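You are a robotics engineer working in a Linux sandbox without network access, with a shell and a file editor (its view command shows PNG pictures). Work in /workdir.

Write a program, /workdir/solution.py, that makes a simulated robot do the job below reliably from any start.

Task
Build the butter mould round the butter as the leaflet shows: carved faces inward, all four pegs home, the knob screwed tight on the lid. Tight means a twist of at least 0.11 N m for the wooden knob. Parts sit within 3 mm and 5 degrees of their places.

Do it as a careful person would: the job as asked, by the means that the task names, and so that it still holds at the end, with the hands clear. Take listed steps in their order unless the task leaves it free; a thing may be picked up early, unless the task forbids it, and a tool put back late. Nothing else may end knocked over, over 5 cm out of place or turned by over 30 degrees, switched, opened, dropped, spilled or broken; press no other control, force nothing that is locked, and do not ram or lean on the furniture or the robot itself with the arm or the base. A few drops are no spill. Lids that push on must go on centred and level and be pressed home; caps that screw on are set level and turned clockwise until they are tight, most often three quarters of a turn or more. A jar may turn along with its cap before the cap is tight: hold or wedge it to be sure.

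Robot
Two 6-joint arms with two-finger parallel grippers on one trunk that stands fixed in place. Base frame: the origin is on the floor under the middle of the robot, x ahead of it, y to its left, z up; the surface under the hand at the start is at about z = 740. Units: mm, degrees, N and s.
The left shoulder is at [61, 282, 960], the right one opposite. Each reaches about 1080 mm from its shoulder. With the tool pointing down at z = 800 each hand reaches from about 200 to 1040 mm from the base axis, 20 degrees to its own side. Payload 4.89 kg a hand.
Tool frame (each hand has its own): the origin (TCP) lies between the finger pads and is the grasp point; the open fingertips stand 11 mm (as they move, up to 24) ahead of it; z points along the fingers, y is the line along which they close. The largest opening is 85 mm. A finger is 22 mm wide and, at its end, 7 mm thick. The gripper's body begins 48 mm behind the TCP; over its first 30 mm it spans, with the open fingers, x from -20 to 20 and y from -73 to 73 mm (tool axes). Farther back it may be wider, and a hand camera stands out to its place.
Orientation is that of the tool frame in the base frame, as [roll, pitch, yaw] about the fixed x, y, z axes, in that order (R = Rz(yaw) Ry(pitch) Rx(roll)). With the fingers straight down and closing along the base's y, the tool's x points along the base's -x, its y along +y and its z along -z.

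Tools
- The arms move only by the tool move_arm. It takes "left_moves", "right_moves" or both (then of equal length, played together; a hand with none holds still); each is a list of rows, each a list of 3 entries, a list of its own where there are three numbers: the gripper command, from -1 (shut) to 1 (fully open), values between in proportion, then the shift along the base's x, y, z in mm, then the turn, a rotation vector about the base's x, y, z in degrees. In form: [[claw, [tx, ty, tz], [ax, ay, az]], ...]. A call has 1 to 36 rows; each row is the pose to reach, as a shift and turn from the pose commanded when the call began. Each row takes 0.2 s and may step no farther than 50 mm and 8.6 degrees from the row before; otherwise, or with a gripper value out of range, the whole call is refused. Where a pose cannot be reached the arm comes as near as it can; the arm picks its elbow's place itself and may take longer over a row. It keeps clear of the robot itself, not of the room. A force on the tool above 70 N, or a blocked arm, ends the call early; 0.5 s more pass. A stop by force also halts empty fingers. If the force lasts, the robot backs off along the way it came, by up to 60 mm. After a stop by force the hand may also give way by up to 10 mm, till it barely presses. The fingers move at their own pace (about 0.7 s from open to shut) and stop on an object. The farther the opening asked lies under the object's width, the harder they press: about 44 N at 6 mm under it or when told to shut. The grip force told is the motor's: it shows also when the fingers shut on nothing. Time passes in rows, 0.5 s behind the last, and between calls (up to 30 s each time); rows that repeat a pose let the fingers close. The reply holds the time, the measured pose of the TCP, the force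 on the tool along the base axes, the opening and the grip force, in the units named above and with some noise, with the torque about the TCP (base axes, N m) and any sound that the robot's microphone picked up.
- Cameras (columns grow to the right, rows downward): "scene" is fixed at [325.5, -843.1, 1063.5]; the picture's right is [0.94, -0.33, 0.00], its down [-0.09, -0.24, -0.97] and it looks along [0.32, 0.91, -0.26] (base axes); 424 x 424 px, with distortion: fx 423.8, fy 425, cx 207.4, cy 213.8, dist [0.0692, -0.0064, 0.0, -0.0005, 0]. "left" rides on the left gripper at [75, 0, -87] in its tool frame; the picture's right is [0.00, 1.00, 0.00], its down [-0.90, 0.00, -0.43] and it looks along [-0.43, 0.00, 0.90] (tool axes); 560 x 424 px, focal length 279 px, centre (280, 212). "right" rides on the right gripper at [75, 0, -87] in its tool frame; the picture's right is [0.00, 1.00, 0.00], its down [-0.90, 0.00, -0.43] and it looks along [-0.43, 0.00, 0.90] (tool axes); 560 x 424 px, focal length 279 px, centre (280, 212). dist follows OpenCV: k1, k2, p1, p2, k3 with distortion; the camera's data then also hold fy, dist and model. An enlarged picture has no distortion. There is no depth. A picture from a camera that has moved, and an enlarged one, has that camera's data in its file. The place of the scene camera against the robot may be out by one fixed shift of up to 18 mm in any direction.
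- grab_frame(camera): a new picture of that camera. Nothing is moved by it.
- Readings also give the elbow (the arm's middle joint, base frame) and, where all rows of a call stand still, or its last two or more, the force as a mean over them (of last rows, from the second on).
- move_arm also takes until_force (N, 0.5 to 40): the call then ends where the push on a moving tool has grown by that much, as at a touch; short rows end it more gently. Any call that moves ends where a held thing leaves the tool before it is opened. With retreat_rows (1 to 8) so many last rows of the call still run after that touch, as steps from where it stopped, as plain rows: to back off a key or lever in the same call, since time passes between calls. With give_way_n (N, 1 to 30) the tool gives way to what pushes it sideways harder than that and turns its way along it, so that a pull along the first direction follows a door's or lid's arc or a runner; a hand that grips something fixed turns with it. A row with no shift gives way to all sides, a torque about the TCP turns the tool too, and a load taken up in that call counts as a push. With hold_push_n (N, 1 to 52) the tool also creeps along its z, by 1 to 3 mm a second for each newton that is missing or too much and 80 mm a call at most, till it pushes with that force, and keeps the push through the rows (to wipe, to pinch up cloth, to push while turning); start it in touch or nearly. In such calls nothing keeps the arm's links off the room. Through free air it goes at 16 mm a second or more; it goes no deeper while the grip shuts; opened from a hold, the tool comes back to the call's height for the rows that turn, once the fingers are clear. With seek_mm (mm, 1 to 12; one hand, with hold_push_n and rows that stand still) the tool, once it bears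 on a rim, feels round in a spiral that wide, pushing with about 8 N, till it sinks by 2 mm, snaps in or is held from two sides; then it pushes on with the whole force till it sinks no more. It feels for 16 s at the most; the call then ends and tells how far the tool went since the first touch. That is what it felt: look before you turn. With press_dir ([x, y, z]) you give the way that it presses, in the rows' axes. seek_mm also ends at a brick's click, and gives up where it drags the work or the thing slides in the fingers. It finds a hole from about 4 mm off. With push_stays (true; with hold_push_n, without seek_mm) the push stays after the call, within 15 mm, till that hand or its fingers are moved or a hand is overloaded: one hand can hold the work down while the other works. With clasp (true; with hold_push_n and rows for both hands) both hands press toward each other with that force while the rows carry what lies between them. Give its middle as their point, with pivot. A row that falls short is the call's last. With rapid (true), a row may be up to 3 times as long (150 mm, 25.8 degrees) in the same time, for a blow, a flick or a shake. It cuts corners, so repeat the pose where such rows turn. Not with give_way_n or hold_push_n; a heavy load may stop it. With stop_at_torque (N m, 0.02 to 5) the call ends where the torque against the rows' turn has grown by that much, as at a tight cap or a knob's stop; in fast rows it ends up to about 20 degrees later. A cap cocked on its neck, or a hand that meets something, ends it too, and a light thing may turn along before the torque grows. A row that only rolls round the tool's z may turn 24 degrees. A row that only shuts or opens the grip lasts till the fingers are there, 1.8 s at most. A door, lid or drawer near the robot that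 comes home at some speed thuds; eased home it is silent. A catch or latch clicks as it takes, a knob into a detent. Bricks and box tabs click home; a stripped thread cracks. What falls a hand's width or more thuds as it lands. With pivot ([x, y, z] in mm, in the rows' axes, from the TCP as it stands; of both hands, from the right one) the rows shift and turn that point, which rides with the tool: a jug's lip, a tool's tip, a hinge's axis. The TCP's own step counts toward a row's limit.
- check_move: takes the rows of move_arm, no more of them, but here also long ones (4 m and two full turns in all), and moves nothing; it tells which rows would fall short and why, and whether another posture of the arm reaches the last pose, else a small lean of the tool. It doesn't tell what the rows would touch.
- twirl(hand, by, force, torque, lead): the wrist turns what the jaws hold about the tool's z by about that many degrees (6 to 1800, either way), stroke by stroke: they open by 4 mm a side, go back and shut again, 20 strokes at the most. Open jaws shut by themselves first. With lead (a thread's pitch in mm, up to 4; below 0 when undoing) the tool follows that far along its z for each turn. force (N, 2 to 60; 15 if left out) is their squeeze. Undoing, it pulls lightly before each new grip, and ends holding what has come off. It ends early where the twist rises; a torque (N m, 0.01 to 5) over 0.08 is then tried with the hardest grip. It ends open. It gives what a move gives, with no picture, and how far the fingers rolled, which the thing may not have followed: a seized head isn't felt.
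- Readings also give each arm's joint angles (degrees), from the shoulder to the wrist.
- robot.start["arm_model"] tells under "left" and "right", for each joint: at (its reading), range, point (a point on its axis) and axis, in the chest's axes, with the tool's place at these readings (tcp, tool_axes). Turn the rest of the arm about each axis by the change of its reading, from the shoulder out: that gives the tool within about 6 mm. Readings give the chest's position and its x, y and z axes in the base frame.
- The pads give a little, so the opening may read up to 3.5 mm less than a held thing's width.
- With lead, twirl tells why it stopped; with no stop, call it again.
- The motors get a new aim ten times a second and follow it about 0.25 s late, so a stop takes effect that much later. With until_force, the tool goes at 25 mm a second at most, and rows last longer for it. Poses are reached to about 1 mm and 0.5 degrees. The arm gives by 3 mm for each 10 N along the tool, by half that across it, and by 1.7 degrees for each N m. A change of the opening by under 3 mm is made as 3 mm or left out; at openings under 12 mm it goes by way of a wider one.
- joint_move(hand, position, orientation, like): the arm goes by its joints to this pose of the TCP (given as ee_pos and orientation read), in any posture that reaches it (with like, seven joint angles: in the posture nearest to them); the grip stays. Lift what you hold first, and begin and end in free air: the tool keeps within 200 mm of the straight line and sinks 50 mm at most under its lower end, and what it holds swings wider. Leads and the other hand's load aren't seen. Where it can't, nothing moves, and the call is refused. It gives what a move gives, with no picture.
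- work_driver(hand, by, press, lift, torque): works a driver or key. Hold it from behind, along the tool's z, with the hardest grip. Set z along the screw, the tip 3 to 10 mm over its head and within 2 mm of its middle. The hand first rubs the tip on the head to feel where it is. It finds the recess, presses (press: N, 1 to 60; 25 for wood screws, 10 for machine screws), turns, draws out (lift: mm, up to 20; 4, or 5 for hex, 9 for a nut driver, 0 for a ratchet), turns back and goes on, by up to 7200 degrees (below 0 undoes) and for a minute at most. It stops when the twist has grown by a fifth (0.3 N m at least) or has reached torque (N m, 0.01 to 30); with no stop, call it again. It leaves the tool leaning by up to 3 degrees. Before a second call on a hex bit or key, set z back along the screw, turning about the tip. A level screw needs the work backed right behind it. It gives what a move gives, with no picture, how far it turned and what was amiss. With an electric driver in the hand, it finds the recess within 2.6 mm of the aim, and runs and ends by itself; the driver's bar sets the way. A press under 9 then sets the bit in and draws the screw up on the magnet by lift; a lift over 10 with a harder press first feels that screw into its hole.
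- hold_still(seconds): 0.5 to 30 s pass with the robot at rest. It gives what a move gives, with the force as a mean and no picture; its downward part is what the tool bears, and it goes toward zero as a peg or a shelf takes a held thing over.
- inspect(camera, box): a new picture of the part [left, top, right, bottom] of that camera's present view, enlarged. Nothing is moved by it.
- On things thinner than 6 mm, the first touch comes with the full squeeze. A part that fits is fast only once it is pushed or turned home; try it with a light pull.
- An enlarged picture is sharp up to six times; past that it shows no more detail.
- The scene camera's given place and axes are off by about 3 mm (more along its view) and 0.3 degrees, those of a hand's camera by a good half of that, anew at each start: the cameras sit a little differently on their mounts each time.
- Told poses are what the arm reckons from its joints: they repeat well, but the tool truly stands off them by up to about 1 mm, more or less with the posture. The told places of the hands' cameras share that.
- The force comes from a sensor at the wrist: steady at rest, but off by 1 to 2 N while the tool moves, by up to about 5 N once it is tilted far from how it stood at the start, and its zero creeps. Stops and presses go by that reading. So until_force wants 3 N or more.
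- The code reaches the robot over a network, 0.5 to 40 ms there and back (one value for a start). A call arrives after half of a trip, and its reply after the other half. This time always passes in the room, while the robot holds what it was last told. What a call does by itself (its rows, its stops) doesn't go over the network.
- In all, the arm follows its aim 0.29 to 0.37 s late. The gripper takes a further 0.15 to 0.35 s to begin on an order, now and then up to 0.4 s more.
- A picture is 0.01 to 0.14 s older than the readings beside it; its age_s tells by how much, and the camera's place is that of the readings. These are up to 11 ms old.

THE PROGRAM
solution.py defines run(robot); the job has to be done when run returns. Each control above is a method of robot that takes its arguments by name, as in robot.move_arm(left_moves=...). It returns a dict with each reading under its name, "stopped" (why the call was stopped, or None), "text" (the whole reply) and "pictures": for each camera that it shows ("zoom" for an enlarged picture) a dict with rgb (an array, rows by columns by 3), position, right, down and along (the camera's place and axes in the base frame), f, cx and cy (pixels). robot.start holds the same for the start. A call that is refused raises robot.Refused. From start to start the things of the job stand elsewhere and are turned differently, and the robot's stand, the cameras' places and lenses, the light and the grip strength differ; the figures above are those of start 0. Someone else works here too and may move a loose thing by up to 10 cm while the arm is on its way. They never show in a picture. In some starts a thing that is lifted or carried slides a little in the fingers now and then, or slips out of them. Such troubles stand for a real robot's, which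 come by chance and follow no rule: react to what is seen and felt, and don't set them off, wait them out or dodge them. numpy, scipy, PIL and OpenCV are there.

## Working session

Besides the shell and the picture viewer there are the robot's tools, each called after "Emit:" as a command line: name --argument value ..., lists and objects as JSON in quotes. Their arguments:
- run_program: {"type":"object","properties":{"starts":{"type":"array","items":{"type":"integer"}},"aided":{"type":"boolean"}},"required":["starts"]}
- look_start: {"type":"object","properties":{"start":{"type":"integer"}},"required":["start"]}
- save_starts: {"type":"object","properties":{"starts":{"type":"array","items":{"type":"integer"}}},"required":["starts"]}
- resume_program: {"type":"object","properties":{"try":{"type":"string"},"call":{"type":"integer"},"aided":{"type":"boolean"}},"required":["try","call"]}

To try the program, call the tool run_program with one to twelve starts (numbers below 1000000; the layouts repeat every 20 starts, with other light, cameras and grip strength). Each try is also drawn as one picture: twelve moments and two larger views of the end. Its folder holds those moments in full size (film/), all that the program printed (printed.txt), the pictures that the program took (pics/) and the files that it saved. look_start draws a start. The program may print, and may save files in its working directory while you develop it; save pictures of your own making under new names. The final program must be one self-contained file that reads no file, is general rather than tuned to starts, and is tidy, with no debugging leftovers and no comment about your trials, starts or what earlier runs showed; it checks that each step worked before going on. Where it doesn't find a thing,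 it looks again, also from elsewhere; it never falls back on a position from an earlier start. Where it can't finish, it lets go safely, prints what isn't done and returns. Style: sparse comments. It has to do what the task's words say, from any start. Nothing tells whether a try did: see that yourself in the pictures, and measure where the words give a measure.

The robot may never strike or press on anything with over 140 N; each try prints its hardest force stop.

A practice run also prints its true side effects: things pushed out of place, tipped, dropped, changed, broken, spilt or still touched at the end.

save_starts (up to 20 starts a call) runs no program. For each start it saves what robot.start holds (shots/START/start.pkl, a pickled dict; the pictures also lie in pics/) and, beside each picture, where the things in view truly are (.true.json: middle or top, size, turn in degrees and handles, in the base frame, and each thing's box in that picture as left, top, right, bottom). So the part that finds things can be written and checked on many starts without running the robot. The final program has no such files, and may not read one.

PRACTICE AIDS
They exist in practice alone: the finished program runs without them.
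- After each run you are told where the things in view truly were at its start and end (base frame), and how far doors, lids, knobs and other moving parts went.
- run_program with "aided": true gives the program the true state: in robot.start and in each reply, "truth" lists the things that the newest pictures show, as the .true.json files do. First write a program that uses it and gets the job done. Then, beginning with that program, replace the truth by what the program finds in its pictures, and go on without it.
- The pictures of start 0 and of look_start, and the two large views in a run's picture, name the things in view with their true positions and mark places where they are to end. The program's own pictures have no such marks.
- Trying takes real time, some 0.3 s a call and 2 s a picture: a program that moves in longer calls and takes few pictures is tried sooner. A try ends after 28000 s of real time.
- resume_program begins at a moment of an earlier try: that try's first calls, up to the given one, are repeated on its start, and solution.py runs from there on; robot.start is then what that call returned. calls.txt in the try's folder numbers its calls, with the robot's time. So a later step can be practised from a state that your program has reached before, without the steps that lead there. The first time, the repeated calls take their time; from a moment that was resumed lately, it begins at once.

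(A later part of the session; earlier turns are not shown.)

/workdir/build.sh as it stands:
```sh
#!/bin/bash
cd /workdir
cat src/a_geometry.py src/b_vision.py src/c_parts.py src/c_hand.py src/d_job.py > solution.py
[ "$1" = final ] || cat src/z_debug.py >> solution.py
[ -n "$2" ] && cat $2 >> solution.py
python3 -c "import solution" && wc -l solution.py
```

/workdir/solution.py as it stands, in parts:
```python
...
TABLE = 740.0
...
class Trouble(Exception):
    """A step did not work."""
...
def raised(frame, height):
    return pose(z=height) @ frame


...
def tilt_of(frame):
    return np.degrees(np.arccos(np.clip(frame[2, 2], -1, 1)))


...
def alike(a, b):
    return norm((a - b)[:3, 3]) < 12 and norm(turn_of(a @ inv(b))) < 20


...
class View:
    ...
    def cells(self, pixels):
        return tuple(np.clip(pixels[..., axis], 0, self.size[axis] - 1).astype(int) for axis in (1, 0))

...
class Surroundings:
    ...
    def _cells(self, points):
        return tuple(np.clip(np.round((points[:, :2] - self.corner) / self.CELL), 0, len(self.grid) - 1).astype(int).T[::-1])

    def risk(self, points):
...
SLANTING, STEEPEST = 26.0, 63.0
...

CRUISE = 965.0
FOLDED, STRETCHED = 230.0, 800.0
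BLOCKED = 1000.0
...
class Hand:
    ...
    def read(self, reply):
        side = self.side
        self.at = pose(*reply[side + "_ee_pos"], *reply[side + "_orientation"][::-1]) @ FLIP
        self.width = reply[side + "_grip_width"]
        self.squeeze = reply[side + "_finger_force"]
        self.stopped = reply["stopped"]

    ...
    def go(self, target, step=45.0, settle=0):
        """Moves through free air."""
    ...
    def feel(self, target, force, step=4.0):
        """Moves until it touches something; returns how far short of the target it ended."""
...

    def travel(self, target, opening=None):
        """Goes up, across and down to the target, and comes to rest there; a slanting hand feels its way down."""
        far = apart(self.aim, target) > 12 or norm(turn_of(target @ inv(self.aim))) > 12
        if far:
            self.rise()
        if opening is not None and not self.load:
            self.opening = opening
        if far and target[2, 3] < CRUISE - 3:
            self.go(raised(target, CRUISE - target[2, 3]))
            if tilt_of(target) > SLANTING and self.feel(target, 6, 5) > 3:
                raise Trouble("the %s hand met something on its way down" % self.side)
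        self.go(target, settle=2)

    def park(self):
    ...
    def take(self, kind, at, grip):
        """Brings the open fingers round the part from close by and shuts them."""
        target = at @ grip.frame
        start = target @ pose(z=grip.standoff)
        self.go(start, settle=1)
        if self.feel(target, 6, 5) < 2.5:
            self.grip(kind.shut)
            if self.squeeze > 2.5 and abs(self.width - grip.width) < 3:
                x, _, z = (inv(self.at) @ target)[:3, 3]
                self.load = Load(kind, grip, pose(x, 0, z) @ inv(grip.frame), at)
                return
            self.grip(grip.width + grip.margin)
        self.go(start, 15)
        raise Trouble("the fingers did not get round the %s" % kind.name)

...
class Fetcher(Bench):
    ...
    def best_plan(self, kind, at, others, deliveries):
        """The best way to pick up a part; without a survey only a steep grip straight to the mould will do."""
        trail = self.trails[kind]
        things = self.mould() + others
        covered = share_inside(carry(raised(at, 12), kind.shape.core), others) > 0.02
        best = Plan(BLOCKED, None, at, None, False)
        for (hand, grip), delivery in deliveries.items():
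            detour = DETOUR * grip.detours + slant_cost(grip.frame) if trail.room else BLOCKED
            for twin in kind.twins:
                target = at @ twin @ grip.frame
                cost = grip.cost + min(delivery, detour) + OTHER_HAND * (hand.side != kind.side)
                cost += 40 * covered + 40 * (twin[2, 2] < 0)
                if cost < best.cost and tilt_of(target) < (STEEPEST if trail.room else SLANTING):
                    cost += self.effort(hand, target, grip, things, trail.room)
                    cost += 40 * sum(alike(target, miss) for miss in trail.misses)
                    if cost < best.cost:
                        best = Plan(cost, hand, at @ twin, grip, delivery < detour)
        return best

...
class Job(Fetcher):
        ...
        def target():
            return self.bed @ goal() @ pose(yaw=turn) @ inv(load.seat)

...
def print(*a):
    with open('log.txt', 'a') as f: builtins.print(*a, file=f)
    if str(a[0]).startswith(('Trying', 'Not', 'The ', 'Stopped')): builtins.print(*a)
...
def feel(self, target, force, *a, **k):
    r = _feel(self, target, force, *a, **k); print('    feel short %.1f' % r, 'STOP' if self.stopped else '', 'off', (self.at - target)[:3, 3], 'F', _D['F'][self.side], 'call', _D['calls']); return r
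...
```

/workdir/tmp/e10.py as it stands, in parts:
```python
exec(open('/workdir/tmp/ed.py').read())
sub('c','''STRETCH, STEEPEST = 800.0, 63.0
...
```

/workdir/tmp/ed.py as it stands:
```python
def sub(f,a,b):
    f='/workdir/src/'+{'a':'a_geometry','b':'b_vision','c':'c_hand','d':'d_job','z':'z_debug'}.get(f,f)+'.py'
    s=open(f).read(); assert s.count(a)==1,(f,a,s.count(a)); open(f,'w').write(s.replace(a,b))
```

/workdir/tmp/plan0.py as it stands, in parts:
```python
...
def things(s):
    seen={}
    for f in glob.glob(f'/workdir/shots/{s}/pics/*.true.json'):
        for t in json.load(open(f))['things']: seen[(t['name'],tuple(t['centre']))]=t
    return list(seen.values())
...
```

```bash
cd /workdir; grep -n -E "^>|plan|leads|Trying|!!|INJ|put down|feel|grip" runs/036_start34/log.txt | sed -n '/INJ/,$p' | cut -c1-220 | head -220
```

```text
206:    INJECTED DROP peg [ 630.8 -327.4  819.4   91.     7. ] call 207
207:Trying again: the peg slipped out of the fingers
208:> add_peg right -1 -1 t=335 call 207 real 1080
209:> survey right t=335 call 207 real 1081
215:    leads [ 509.1 -204.2  763.1 -131.7   80.1] err [-0.8  0.3  3.7] yaw 2.3 tilt 90 [ 632.5 -267.1  747.5   93.1    0. ] err [0.5 0.9 1. ] yaw 2.1 tilt 0 [ 630.3 -171.4  746.1  -88.9    0. ] err [ 0.3  0.6 -0.4] yaw 
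216:> choose right t=355 call 217 real 1145
217:    plan 12 right [ 632.5 -267.1  747.5   93.1    0. ] direct True grip 1 w 11 lean 0 tilt 0
220:    feel short -0.1  off [ 0.3 -0.2 -0.1] F [0.4, -0.1, 0.4] call 223
221:    grip 0.0 -> w 11.2 ff 33.7
222:    grip 36.0 -> w 36.0 ff 0.1
223:    grip 0.0 -> w 0.0 ff 27.1
224:    INJECTED DROP peg [ 658.  -269.6  842.    92.1    9.8] call 228
225:Trying again: the peg slipped out of the fingers
226:> add_peg right -1 -1 t=392 call 228 real 1211
227:> survey right t=392 call 228 real 1211
233:    leads [ 550.  -282.4  746.4   58.3   89.1] err [0.3 1.2 1.1] yaw -84.7 tilt 90 [ 522.4 -193.3  766.5  164.    90. ] err [-0.4  0.6  0.5] yaw -31.0 tilt 90 [ 629.9 -170.8  747.3  -89.8    0. ] err [-0.1  1.2  0.8]
234:> choose right t=406 call 237 real 1263
235:    plan 10 right [ 629.9 -170.8  747.3  -89.8    0. ] direct True grip 1 w 11 lean 0 tilt 0
238:    feel short -0.3  off [-0.  -0.1 -0.3] F [0.4, -0.4, 0.4] call 242
239:    grip 0.0 -> w 11.2 ff 33.8
240:    grip 36.0 -> w 36.0 ff 0.1
241:    grip 0.0 -> w 0.0 ff 26.9
242:    INJECTED DROP peg [ 614.6 -154.2  838.1  -89.6   10. ] call 247
243:Trying again: the peg slipped out of the fingers
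244:> add_peg right -1 -1 t=440 call 247 real 1345
245:> survey right t=440 call 247 real 1345
251:    leads [ 579.9 -167.7  743.2   93.    70.3] err [-0.6  0.2  1.2] yaw -50.0 tilt 72 [ 522.1 -193.5  766.5 -138.5   90. ] err [-0.6  0.4  0.5] yaw 26.5 tilt 90 [ 548.6 -282.9  745.5   -3.5   90. ] err [-1.2  0.8 -0.
252:> choose right t=459 call 257 real 1409
253:    plan 17 right [ 631.7 -223.5  746.2   91.1    2.6] direct True grip 0 w 11 lean 0 tilt 3
256:    feel short -0.0  off [-0.1 -0.2 -0. ] F [0.4, -0.5, 0.3] call 262
257:    grip 0.0 -> w 11.2 ff 33.8
263:    feel short 26.4 STOP off [ 0.5  0.3 26.4] F [0.4, 0.1, 2.6] call 270
264:    !! call 271 t 515.7 move_arm ['the right tool went since the first touch: [2.2, -1.3, -0.5]'] 85.3 11.2
270:    feel short 25.9 STOP off [ 0.6  0.4 25.8] F [0.4, -0.1, 2.4] call 277
271:    !! call 278 t 533.9 move_arm ['the right tool went since the first touch: [-1.1, 0.7, -10.9]', 'stopped in row 3 (right hand): it sank and bears again, or is held from two sides; the commanded pose is now the mea
277:    feel short 25.0 STOP off [ 0.8  0.6 25. ] F [0.5, 0.1, 2.1] call 283
278:    !! call 284 t 548.0 move_arm ['the right tool went since the first touch: [-1.9, 3.2, -33.5]', 'stopped in row 3 (right hand): it sank and bears again, or is held from two sides; the commanded pose is now the mea
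279:    grip 22.0 -> w 22.0 ff 0.0
280:> review right 0 t=550 call 286 real 1715
290:> add_peg right -1 1 t=554 call 290 real 1726
291:> survey right t=554 call 290 real 1726
297:    leads [ 580.3 -167.7  743.3   92.7   71.6] err [-0.4 -0.   0.5] yaw -50.3 tilt 72 [ 522.3 -193.8  766.4  -86.4   90. ] err [-0.4  0.1  0.4] yaw 78.6 tilt 90 [ 549.  -282.4  746.  -127.7   90. ] err [-0.7  1.2  0.
298:> choose right t=571 call 299 real 1801
299:    plan 89 right [ 522.3 -193.8  766.4  -86.4   90. ] direct True grip 46 w 22 lean 45 tilt 45
300:    feel short -0.2  off [ 0.2 -0.2 -0.2] F [-0.2, -1.1, -0.5] call 302
303:    feel short -0.2  off [-0.   0.2 -0.1] F [-0.3, -1.0, -0.6] call 306
304:    grip 0.0 -> w 22.0 ff 33.9
305:    feel short -0.0  off [ 0.1 -0.5 -0. ] F [-0.5, -0.6, -0.3] call 311
310:    feel short 31.3 STOP off [ 0.   0.1 31.3] F [-0.3, -0.3, -0.1] call 315
315:    feel short 31.2 STOP off [-0.1  0.2 31.2] F [-0.1, -0.2, 0.2] call 320
320:    feel short 31.5 STOP off [-0.1 -0.1 31.5] F [-0.6, -0.1, 0.2] call 325
325:    feel short 31.3 STOP off [ 0.6 -0.4 31.3] F [-0.3, -0.3, 0.2] call 330
330:    feel short 31.3 STOP off [ 0.3  0.1 31.3] F [-0.2, -0.6, -0.7] call 335
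335:    feel short 31.2 STOP off [ 0.7  0.2 31.2] F [-0.2, -0.2, -0.3] call 340
340:    feel short 31.3 STOP off [ 0.1  0.2 31.3] F [-0.5, -0.4, -0.3] call 345
345:    feel short 31.0 STOP off [ 0.1 -0.2 31. ] F [0.2, -0.4, 0.0] call 350
346:Trying again: the peg does not go into its place
347:> add_peg right -1 1 t=658 call 351 real 2105
348:> set_aside right t=658 call 351 real 2105
349:    put down at [ 331.1 -289.2  745.5 -118.9   90. ] hand [ 413.7 -289.2  766.3   -0.    45. ]
350:    feel short 0.1  off [ 0.  -0.1  0.1] F [-0.2, -0.8, 0.4] call 355
352:    feel short -0.1  off [ 0.2 -0.3 -0.1] F [0.1, -1.2, 0.4] call 359
353:    feel short 15.5 STOP off [ 0.7 -0.4 15.5] F [0.5, -1.0, 1.2] call 360
354:    grip 33.0 -> w 32.8 ff 0.0
355:> choose right t=683 call 362 real 2191
356:    plan 34 right [ 331.1 -289.2  745.5 -118.9   90. ] direct True grip 34 w 22 lean 45 tilt 45
359:    feel short 0.7  off [0.8 0.2 0.3] F [0.2, -0.7, 0.4] call 366
360:    grip 0.0 -> w 22.0 ff 33.9
361:    feel short 0.4  off [ 0.3 -0.2  0.4] F [0.0, -0.6, -0.6] call 371
366:    feel short -0.2  off [-0.2 -0.4 -0.2] F [-0.5, -0.7, -0.3] call 375
367:    feel short -0.7  off [-0.2 -0.4 -0.7] F [-0.6, -0.4, -0.4] call 376
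368:    feel short 17.6 STOP off [ 0.6 -0.5 17.6] F [-0.8, -1.9, 1.8] call 377
369:    grip 33.0 -> w 32.8 ff 0.0
370:> review right 0 t=714 call 379 real 2291
381:> add_peg right 1 -1 t=721 call 383 real 2307
382:> survey right t=721 call 383 real 2307
388:    leads [ 581.3 -166.6  743.3  -87.9   71.9] err [0.2 0.  0.3] yaw -50.9 tilt 73 [ 548.5 -283.2  745.5   44.7   90. ] err [-1.5  0.7 -0.5] yaw 81.7 tilt 90
389:> choose right t=738 call 392 real 2361
390:    plan 164 right [ 581.3 -166.6  743.3  -87.9   71.9] direct True grip 24 w 11 lean 35 tilt 42
391:    feel short 0.2  off [0.2 0.1 0.2] F [0.1, -0.5, -0.2] call 395
394:    feel short 7.3 STOP off [-2.1 -4.   5.8] F [0.0, -0.4, -1.0] call 399
395:Trying again: the fingers did not get round the peg
396:> add_peg right 1 -1 t=768 call 400 real 2424
397:> survey right t=768 call 400 real 2424
403:    leads [ 584.3 -161.8  743.3  -92.1   74.2] err [ 0.4 -0.3  0.8] yaw -54.1 tilt 75 [ 549.  -282.8  745.5 -110.4   90. ] err [-0.8  1.  -0.5] yaw -72.4 tilt 90
404:> choose right t=783 call 409 real 2480
405:    plan 206 right [ 584.3 -161.8  743.3  -92.1   74.2] direct True grip 29 w 11 lean 45 tilt 36
406:    feel short -0.1  off [ 0.3 -0.1 -0.1] F [0.1, -0.3, -0.4] call 411
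409:    feel short 11.2 STOP off [-3.7 -4.8  9.5] F [0.7, 0.3, 1.4] call 415
410:Trying again: the fingers did not get round the peg
411:> add_peg right 1 -1 t=808 call 416 real 2527
412:> survey right t=808 call 416 real 2527
418:    leads [ 587.1 -159.6  743.3   86.8   75.1] err [-0.3 -0.2  0.2] yaw -55.2 tilt 75 [ 549.  -282.4  745.5 -135.8   90. ] err [-0.3  0.9 -0.5] yaw 82.2 tilt 90
419:> choose right t=829 call 426 real 2586
420:    plan 209 right [ 549.  -282.4  745.5 -135.8   90. ] direct False grip 68 w 7.4 lean 125 tilt 35
421:    feel short -0.1  off [ 0.1  0.4 -0.1] F [-0.5, -0.2, -0.1] call 428
424:    feel short 13.4 STOP off [-4.5 -6.3 10.9] F [-0.4, -0.4, -0.5] call 432
425:Trying again: the fingers did not get round the peg
426:> add_peg right 1 -1 t=855 call 433 real 2633
427:> survey right t=855 call 433 real 2633
433:    leads [ 587.1 -159.7  743.3  -91.7   73.2] err [ 0.1 -0.1  1.4] yaw -53.7 tilt 75 [ 548.8 -282.9  745.5   51.2   90. ] err [-0.2  0.2 -0.5] yaw 89.2 tilt 90
434:> choose right t=875 call 443 real 2683
435:    plan 236 right [ 548.8 -282.9  745.5   51.2   90. ] direct False grip 74 w 7.4 lean 125 tilt 35
436:    feel short 0.0  off [0.2 0.7 0. ] F [0.0, -0.5, -0.1] call 446
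439:    feel short 13.6 STOP off [-5.1 -6.1 11. ] F [0.3, 0.0, 0.5] call 450
440:Trying again: the fingers did not get round the peg
441:> add_peg right 1 -1 t=907 call 451 real 2735
442:> survey right t=907 call 451 real 2736
448:    leads [ 588.  -159.2  743.3   88.7   73.3] err [ 0.1 -0.6  1.4] yaw -53.3 tilt 75 [ 548.9 -283.2  745.5    4.1   90. ] err [-1.2 -0.  -0.5] yaw 42.1 tilt 90
449:> choose right t=921 call 460 real 2774
450:    plan 249 left [ 588.  -159.2  743.3   88.7   73.3] direct True grip 21 w 11 lean 55 tilt 30
451:    feel short -0.1  off [-0.4  0.1 -0.1] F [-0.6, 1.6, -0.3] call 463
454:    feel short 8.3 STOP off [-3.3 -1.9  7.4] F [-0.1, 2.2, 0.2] call 467
455:Trying again: the fingers did not get round the peg
456:> add_peg left 1 -1 t=951 call 468 real 2838
457:> survey left t=951 call 468 real 2838
463:    leads [ 590.8 -157.3  743.3   87.8   73.9] err [-0.1  0.2 -0.1] yaw -53.2 tilt 74 [ 549.  -282.4  745.5  -63.    90. ] err [-0.8  0.5 -0.5] yaw -24.0 tilt 90
464:> choose right t=972 call 478 real 2899
465:    plan 252 right [ 590.8 -157.3  743.3   87.8   73.9] direct True grip 3 w 11 lean 24 tilt 52
466:    feel short 0.3  off [ 0.3 -0.1  0.3] F [-0.6, -0.7, -0.4] call 481
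469:    feel short 14.9 STOP off [ -3.9 -10.6   9.7] F [-0.6, -0.2, 0.1] call 485
470:Trying again: the fingers did not get round the peg
471:> add_peg right 1 -1 t=1002 call 486 real 3000
472:> survey right t=1002 call 486 real 3001
478:    leads [ 591.6 -156.6  743.3  -93.6   74.7] err [-0.1 -0.2  0.4] yaw -54.6 tilt 75 [ 549.4 -281.9  745.5   67.9   90. ] err [-0.5  1.1 -0.5] yaw -73.1 tilt 90
479:> choose right t=1018 call 495 real 3069
480:    plan 235 right [ 549.4 -281.9  745.5   67.9   90. ] direct False grip 70 w 7.4 lean 90 tilt 0
483:    feel short 0.5  off [ 0.2 -0.4  0.5] F [0.5, -0.6, 1.4] call 500
484:    grip 0.0 -> w 7.1 ff 33.9
485:> set_aside right t=1040 call 503 real 3139
486:    put down at [ 417.3 -357.3  745.5 -118.9   90. ] hand [ 436.1 -357.3  766.2   -0.     0. ]
488:    feel short 0.3  off [0.1 0.3 0.3] F [0.1, -0.4, 0.9] call 509
489:    feel short 13.9 STOP off [-0.1  0.3 13.9] F [0.2, -0.4, 0.8] call 510
490:    grip 18.4 -> w 18.1 ff 0.0
491:> choose right t=1055 call 512 real 3202
492:    plan 40 right [ 417.3 -357.3  745.5 -118.9   90. ] direct True grip 46 w 22 lean 45 tilt 45
493:    feel short -0.3  off [ 0.2 -0.1 -0.3] F [-0.1, -0.6, 0.7] call 516
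496:    feel short 0.0  off [ 0.1 -0.3 -0.1] F [0.5, -0.6, 0.8] call 520
497:    grip 0.0 -> w 22.0 ff 33.6
498:    feel short 0.2  off [0.3 0.1 0.2] F [-0.5, -0.1, -0.2] call 525
503:    feel short -0.4  off [ 0.2 -0.6 -0.4] F [-0.4, -0.7, -0.1] call 529
504:    feel short -0.3  off [ 0.2 -0.5 -0.3] F [-0.7, -0.8, -0.3] call 530
505:    feel short 19.0 STOP off [ 0.5  0.1 19. ] F [0.1, 0.4, 2.3] call 531
506:    grip 33.0 -> w 32.8 ff 0.1
507:> review right 0 t=1096 call 533 real 3353
519:> add_peg right 1 1 t=1102 call 537 real 3373
520:> survey right t=1102 call 537 real 3373
526:    leads [ 595.6 -156.6  750.6   86.4   89. ] err [-0.8 -0.1  0.3] yaw -0.6 tilt 90
527:> choose right t=1119 call 546 real 3428
528:    plan 160 right [ 595.6 -156.6  750.6   86.4   89. ] direct True grip 23 w 11 lean 45 tilt 44
529:    feel short -0.2  off [-0.2  0.2 -0.2] F [-0.7, -0.7, -0.3] call 549
532:    !! call 554 t 1142.6 move_arm ['stops so far: 1, the hardest at 84 N', 'stopped in row 2 (right hand): the force on the tool passed its limit at 84 N (the readings are from after the stop); the commanded pose is 
533:Trying again: the right arm was stopped: stopped in row 2 (right hand): the force on the tool passed its limit at 84 N (the readings are from after the stop); the commanded pose is now the measured one
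534:> add_peg right 1 1 t=1143 call 554 real 3499
535:> survey right t=1143 call 554 real 3499
536:    !! call 555 t 1144.2 move_arm ['stops so far: 1, the hardest at 84 N'] 85.3 24.8
537:    !! call 556 t 1147.2 move_arm ['stops so far: 1, the hardest at 84 N'] 85.3 85.3
539:    !! call 558 t 1150.8 move_arm ['stops so far: 1, the hardest at 84 N'] 85.3 85.3
541:    !! call 560 t 1154.2 move_arm ['stops so far: 1, the hardest at 84 N'] 85.3 85.3
543:    !! call 562 t 1157.8 move_arm ['stops so far: 1, the hardest at 84 N'] 85.3 85.3
546:    leads [ 596.2 -157.2  751.   -94.2   90. ] err [-0.6 -0.6  0. ] yaw -1.2 tilt 90
547:> choose right t=1158 call 563 real 3550
548:    plan 138 right [ 596.2 -157.2  751.   -94.2   90. ] direct True grip 29 w 11 lean 45 tilt 45
549:    !! call 564 t 1164.9 move_arm ['stops so far: 1, the hardest at 84 N'] 85.3 25.2
550:    !! call 565 t 1172.3 move_arm ['stops so far: 1, the hardest at 84 N'] 85.3 25.2
551:    feel short 0.6  off [0.3 0.3 0.6] F [-1.4, 0.2, 3.9] call 565
552:    !! call 566 t 1173.6 move_arm ['stops so far: 1, the hardest at 84 N'] 85.3 25.2
555:    !! call 568 t 1174.8 move_arm ['stops so far: 1, the hardest at 84 N'] 85.3 25.6
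556:    !! call 569 t 1175.8 move_arm ['stops so far: 2, the hardest at 84 N', 'stopped in row 2 (right hand): the force on the tool passed its limit at 79 N (the readings are from after the stop); the commanded pose is 
557:Trying again: the right arm was stopped: stopped in row 2 (right hand): the force on the tool passed its limit at 79 N (the readings are from after the stop); the commanded pose is now the measured one
558:> add_peg right 1 1 t=1176 call 569 real 3602
559:> survey right t=1176 call 569 real 3603
560:    !! call 570 t 1177.5 move_arm ['stops so far: 2, the hardest at 84 N'] 85.3 25.2
561:    !! call 571 t 1182.5 move_arm ['stops so far: 2, the hardest at 84 N'] 85.3 85.3
562:    !! call 572 t 1185.9 move_arm ['stops so far: 2, the hardest at 84 N'] 85.3 85.3
564:    !! call 574 t 1189.4 move_arm ['stops so far: 2, the hardest at 84 N'] 85.3 85.3
566:    !! call 576 t 1193.0 move_arm ['stops so far: 2, the hardest at 84 N'] 85.3 85.3
567:    !! call 577 t 1194.2 move_arm ['stops so far: 2, the hardest at 84 N'] 85.3 85.3
569:    !! call 579 t 1197.7 move_arm ['stops so far: 2, the hardest at 84 N'] 85.3 85.3
572:    leads [ 596.7 -156.8  751.    85.4   90. ] err [-0.4 -0.2  0. ] yaw -1.6 tilt 90
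573:> choose right t=1198 call 580 real 3673
574:    plan 136 right [ 596.7 -156.8  751.    85.4   90. ] direct True grip 23 w 11 lean 45 tilt 45
575:    !! call 581 t 1208.4 move_arm ['stops so far: 2, the hardest at 84 N'] 85.3 24.8
576:    !! call 582 t 1212.3 move_arm ['stops so far: 2, the hardest at 84 N'] 85.3 24.8
577:    !! call 583 t 1219.7 move_arm ['stops so far: 2, the hardest at 84 N'] 85.3 24.8
578:    feel short 0.0  off [0.4 0.  0. ] F [-0.3, -0.6, -0.4] call 583
579:    !! call 584 t 1221.0 move_arm ['stops so far: 2, the hardest at 84 N'] 85.3 24.8
582:    !! call 586 t 1222.3 move_arm ['stops so far: 2, the hardest at 84 N'] 85.3 24.8
583:    !! call 587 t 1223.9 move_arm ['stops so far: 2, the hardest at 84 N'] 85.3 24.8
584:    feel short 7.9 STOP off [ 0.  -5.4  5.8] F [-1.2, 0.0, 0.0] call 587
585:    !! call 588 t 1224.8 move_arm ['stops so far: 2, the hardest at 84 N'] 85.3 24.8
586:Trying again: the fingers did not get round the peg
587:> add_peg right 1 1 t=1225 call 588 real 3748
588:> survey right t=1225 call 588 real 3748
589:    !! call 589 t 1226.7 move_arm ['stops so far: 2, the hardest at 84 N'] 85.3 24.8
590:    !! call 590 t 1229.7 move_arm ['stops so far: 2, the hardest at 84 N'] 85.3 85.3
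592:    !! call 592 t 1233.2 move_arm ['stops so far: 2, the hardest at 84 N'] 85.3 85.3
594:    !! call 594 t 1236.7 move_arm ['stops so far: 2, the hardest at 84 N'] 85.3 85.3
596:    !! call 596 t 1240.2 move_arm ['stops so far: 2, the hardest at 84 N'] 85.3 85.3
599:    leads [ 596.7 -156.4  751.    85.4   90. ] err [-0.4  0.2  0. ] yaw -1.6 tilt 90
600:> choose right t=1240 call 597 real 3794
601:    plan 118 right [ 596.7 -156.4  751.    85.4   90. ] direct True grip 28 w 11 lean 45 tilt 45
602:    !! call 598 t 1249.7 move_arm ['stops so far: 2, the hardest at 84 N'] 85.3 24.8
603:    !! call 599 t 1257.1 move_arm ['stops so far: 2, the hardest at 84 N'] 85.3 24.8
604:    feel short 0.1  off [-0.3  0.1  0.1] F [-0.7, -1.0, 0.2] call 599
605:    !! call 600 t 1258.3 move_arm ['stops so far: 2, the hardest at 84 N'] 85.3 24.8
608:    !! call 602 t 1259.6 move_arm ['stops so far: 2, the hardest at 84 N'] 85.3 24.8
609:    !! call 603 t 1261.1 move_arm ['stops so far: 2, the hardest at 84 N'] 85.3 24.8
610:    feel short 6.8 STOP off [ 0.  -4.3  5.4] F [-1.0, 0.6, 1.1] call 603
611:    !! call 604 t 1262.0 move_arm ['stops so far: 2, the hardest at 84 N'] 85.3 24.8
612:Trying again: the fingers did not get round the peg
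613:> add_peg right 1 1 t=1262 call 604 real 3848
614:> survey right t=1262 call 604 real 3848
615:    !! call 605 t 1263.7 move_arm ['stops so far: 2, the hardest at 84 N'] 85.3 24.8
616:    !! call 606 t 1268.8 move_arm ['stops so far: 2, the hardest at 84 N'] 85.3 85.3
617:    !! call 607 t 1272.4 move_arm ['stops so far: 2, the hardest at 84 N'] 85.3 85.3
619:    !! call 609 t 1275.9 move_arm ['stops so far: 2, the hardest at 84 N'] 85.3 85.3
621:    !! call 611 t 1279.4 move_arm ['stops so far: 2, the hardest at 84 N'] 85.3 85.3
623:    !! call 613 t 1282.9 move_arm ['stops so far: 2, the hardest at 84 N'] 85.3 85.3
626:    leads [ 596.7 -156.4  751.    85.5   90. ] err [-0.4  0.2  0. ] yaw -1.5 tilt 90
```

```bash
cd /workdir; ls runs/036_start34 | head -20; ls runs/036_start34/film; sed -n 526,532p runs/036_start34/log.txt | cut -c1-400; sed -n 550,556p runs/036_start34/log.txt | cut -c1-400;  sed -n '550,556p' runs/036_start34/calls.txt | cut -c1-500; cat tmp/show.py
```

```text
calls.txt
film
film.png
log.txt
pics
printed.txt
solution.py
v001.pkl
v002.pkl
v003.pkl
v004.pkl
v005.pkl
v006.pkl
v007.pkl
v008.pkl
v009.pkl
v010.pkl
v011.pkl
v012.pkl
v013.pkl
00_0s.png
01_41s.png
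02_87s.png
03_123s.png
04_197s.png
05_274s.png
06_452s.png
07_656s.png
08_810s.png
09_950s.png
10_1172s.png
11_1364s.png
    leads [ 595.6 -156.6  750.6   86.4   89. ] err [-0.8 -0.1  0.3] yaw -0.6 tilt 90
> choose right t=1119 call 546 real 3428
    plan 160 right [ 595.6 -156.6  750.6   86.4   89. ] direct True grip 23 w 11 lean 45 tilt 44
    feel short -0.2  off [-0.2  0.2 -0.2] F [-0.7, -0.7, -0.3] call 549
  view 115 t=1139 call 551 right at [ 586.  -267.8  797.8  -93.5   44.1] w 24.8 ff 0.0 f 683
    fit PEG    0.83/99 d [ 0.6  0.7  0.  -0.  -0.  -1. ] err [-0.3  0.6  0.3] yaw -1.6 tilt 90
    !! call 554 t 1142.6 move_arm ['stops so far: 1, the hardest at 84 N', 'stopped in row 2 (right hand): the force on the tool passed its limit at 84 N (the readings are from after the stop); the commanded pose is now the measured one'] 85.3 24.8
    !! call 565 t 1172.3 move_arm ['stops so far: 1, the hardest at 84 N'] 85.3 25.2
    feel short 0.6  off [0.3 0.3 0.6] F [-1.4, 0.2, 3.9] call 565
    !! call 566 t 1173.6 move_arm ['stops so far: 1, the hardest at 84 N'] 85.3 25.2
  view 120 t=1174 call 567 right at [ 588.2 -269.   796.9   84.9   45.3] w 25.2 ff 0.0 f 1056
    fit PEG    0.88/52 d [ 0.3  2.9  0.  -0.   0.  -0.1] err [-0.3  2.3  0. ] yaw -1.3 tilt 90
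    !! call 568 t 1174.8 move_arm ['stops so far: 1, the hardest at 84 N'] 85.3 25.6
    !! call 569 t 1175.8 move_arm ['stops so far: 2, the hardest at 84 N', 'stopped in row 2 (right hand): the force on the tool passed its limit at 79 N (the readings are from after the stop); the commanded pose is now the measured one'] 85.3 25.2
550 1139.4 s move_arm
551 1139.4 s inspect
552 1140.8 s move_arm
553 1141.8 s move_arm
554 1142.6 s move_arm
555 1144.2 s move_arm
556 1147.2 s move_arm
import sys
exec(open('/workdir/tmp/vz.py').read())
def vload(run,n):
    d=ld(glob.glob(f'/workdir/runs/{run}/v{n:03d}.pkl')[0])
    return View(d['pic'],d['mount'],d['hand'],d['width']),d
def overlay(run,n,S=1.5,dots=True):
    v,d=vload(run,n)
    items=[(None,Fit(f['at'],f['score'],[f['matches']] if isinstance(f['matches'],tuple) and f['matches'] else f['matches'] or ())) for f in d['fits']] if dots else []
    im=draw(v,items,S)
    cv2.putText(im,f'{run}:{n}',(5,20),0,.6,(0,0,255),2)
    return im
def pad(ims):
    H=max(i.shape[0] for i in ims);W=max(i.shape[1] for i in ims)
    return [cv2.copyMakeBorder(i,0,H-i.shape[0],0,W-i.shape[1],0) for i in ims]
if __name__=='__main__':
    a=sys.argv[1:]
    run=a[0];S=float(a[1]);nc=int(a[2])
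    ims=[overlay(run,abs(int(n)),S,int(n)>0) for n in a[3:]]
    tile(pad(ims),nc,'/workdir/tmp/o.png')
```

```bash
cd /workdir; python3 tmp/show.py 036_start34 1.0 2 -111 -112 -113 -115
```

```text
(no output)
```

View /workdir/tmp/o.png

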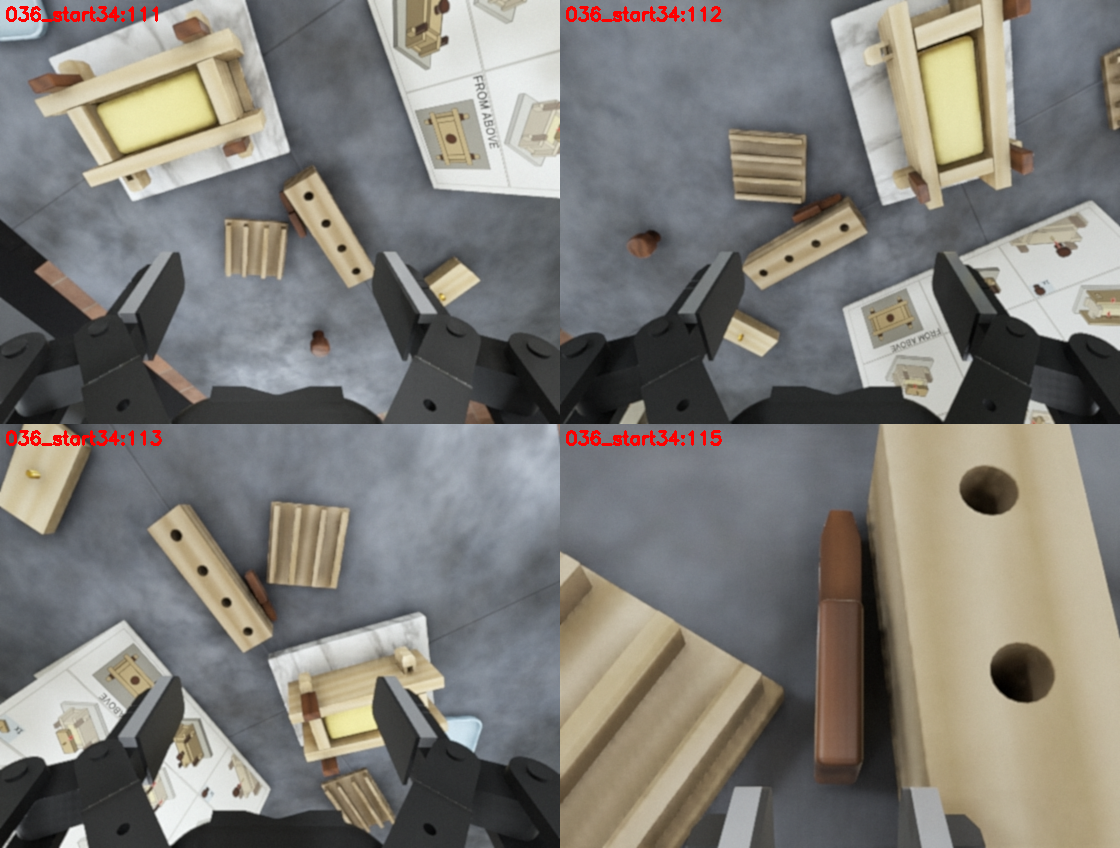

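View /workdir/runs/036_start34/film/10_1172s.png

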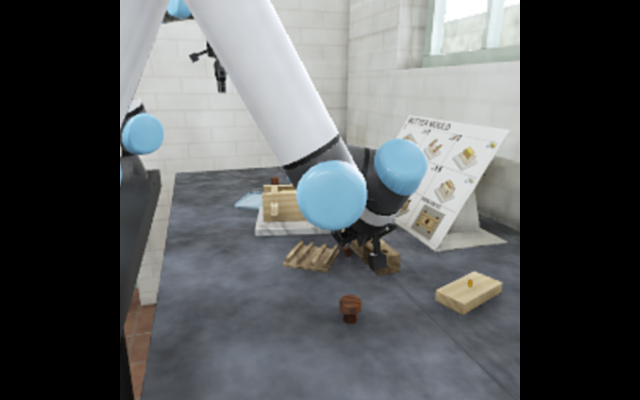

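```bash
cd /workdir; cp -r src src_036; cat > tmp/e37.py <<'EOF'
exec(open('/workdir/tmp/ed.py').read())
sub('c', "CRUISE = 965.0\n", "CRUISE, LOW = 965.0, TABLE + 100\n")
sub('c', '''    def travel(self, target, opening=None):
        """Goes up, across and down to the target, and comes to rest there; a slanting hand feels its way down."""
''', '''    def arrive(self, target):
        """Comes to rest at the target, feeling its way if the hand slants or goes down among the things."""
        wary = tilt_of(target) > SLANTING or target[2, 3] < LOW
        if wary and (self.aim - target)[2, 3] > 3 and self.feel(target, 6, 5) > 3:
            raise Trouble("the %s hand met something on its way down" % self.side)
        self.go(target, settle=2)

    def travel(self, target, opening=None):
        """Goes up, across and down to the target."""
''')
sub('c', '''            self.go(raised(target, CRUISE - target[2, 3]))
            if tilt_of(target) > SLANTING and self.feel(target, 6, 5) > 3:
                raise Trouble("the %s hand met something on its way down" % self.side)
        self.go(target, settle=2)
''', '''            self.go(raised(target, CRUISE - target[2, 3]))
        self.arrive(target)
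''')
sub('c', '''        self.go(start, settle=1)
        if self.feel(target, 6, 5) < 2.5:''', '''        self.arrive(start)
        if self.feel(target, 6, 5) < 2.5:''')
sub('d', '''                    cost += 40 * sum(alike(target, miss) for miss in trail.misses)
''', '''                    cost += sum(40 * alike(target, miss) + tilt_of(target) / 2 for miss in trail.misses)
''')
sub('b', '''        return tuple(np.clip(np.round((points[:, :2] - self.corner) / self.CELL), 0, len(self.grid) - 1).astype(int).T[::-1])
''', '''        cells = np.clip(np.round((points[:, :2] - self.corner) / self.CELL), 0, len(self.grid) - 1).astype(int)
        return cells[:, 1], cells[:, 0]
''')
EOF
python3 tmp/e37.py; ./build.sh final; awk 'length>120{print FILENAME": "FNR": "length}' solution.py
python3 - <<'EOF'
import ast,collections
src=open('/workdir/solution.py').read(); t=ast.parse(src)
use=collections.Counter()
for n in ast.walk(t):
    if isinstance(n,ast.Name) and isinstance(n.ctx,ast.Load): use[n.id]+=1
    if isinstance(n,ast.Attribute) and isinstance(n.ctx,ast.Load): use[n.attr]+=1
defs=set()
for n in ast.walk(t):
    if isinstance(n,(ast.FunctionDef,ast.ClassDef)): defs.add(n.name)
    if isinstance(n,ast.Name) and isinstance(n.ctx,ast.Store): defs.add(n.id)
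    if isinstance(n,ast.Attribute) and isinstance(n.ctx,ast.Store): defs.add(n.attr)
    if isinstance(n,ast.arg): defs.add(n.arg)
print([d for d in defs if not use[d]])
EOF
./build.sh; rm -f log.txt v0*.pkl
```

```text
1740 solution.py
['_']
1835 solution.py
```

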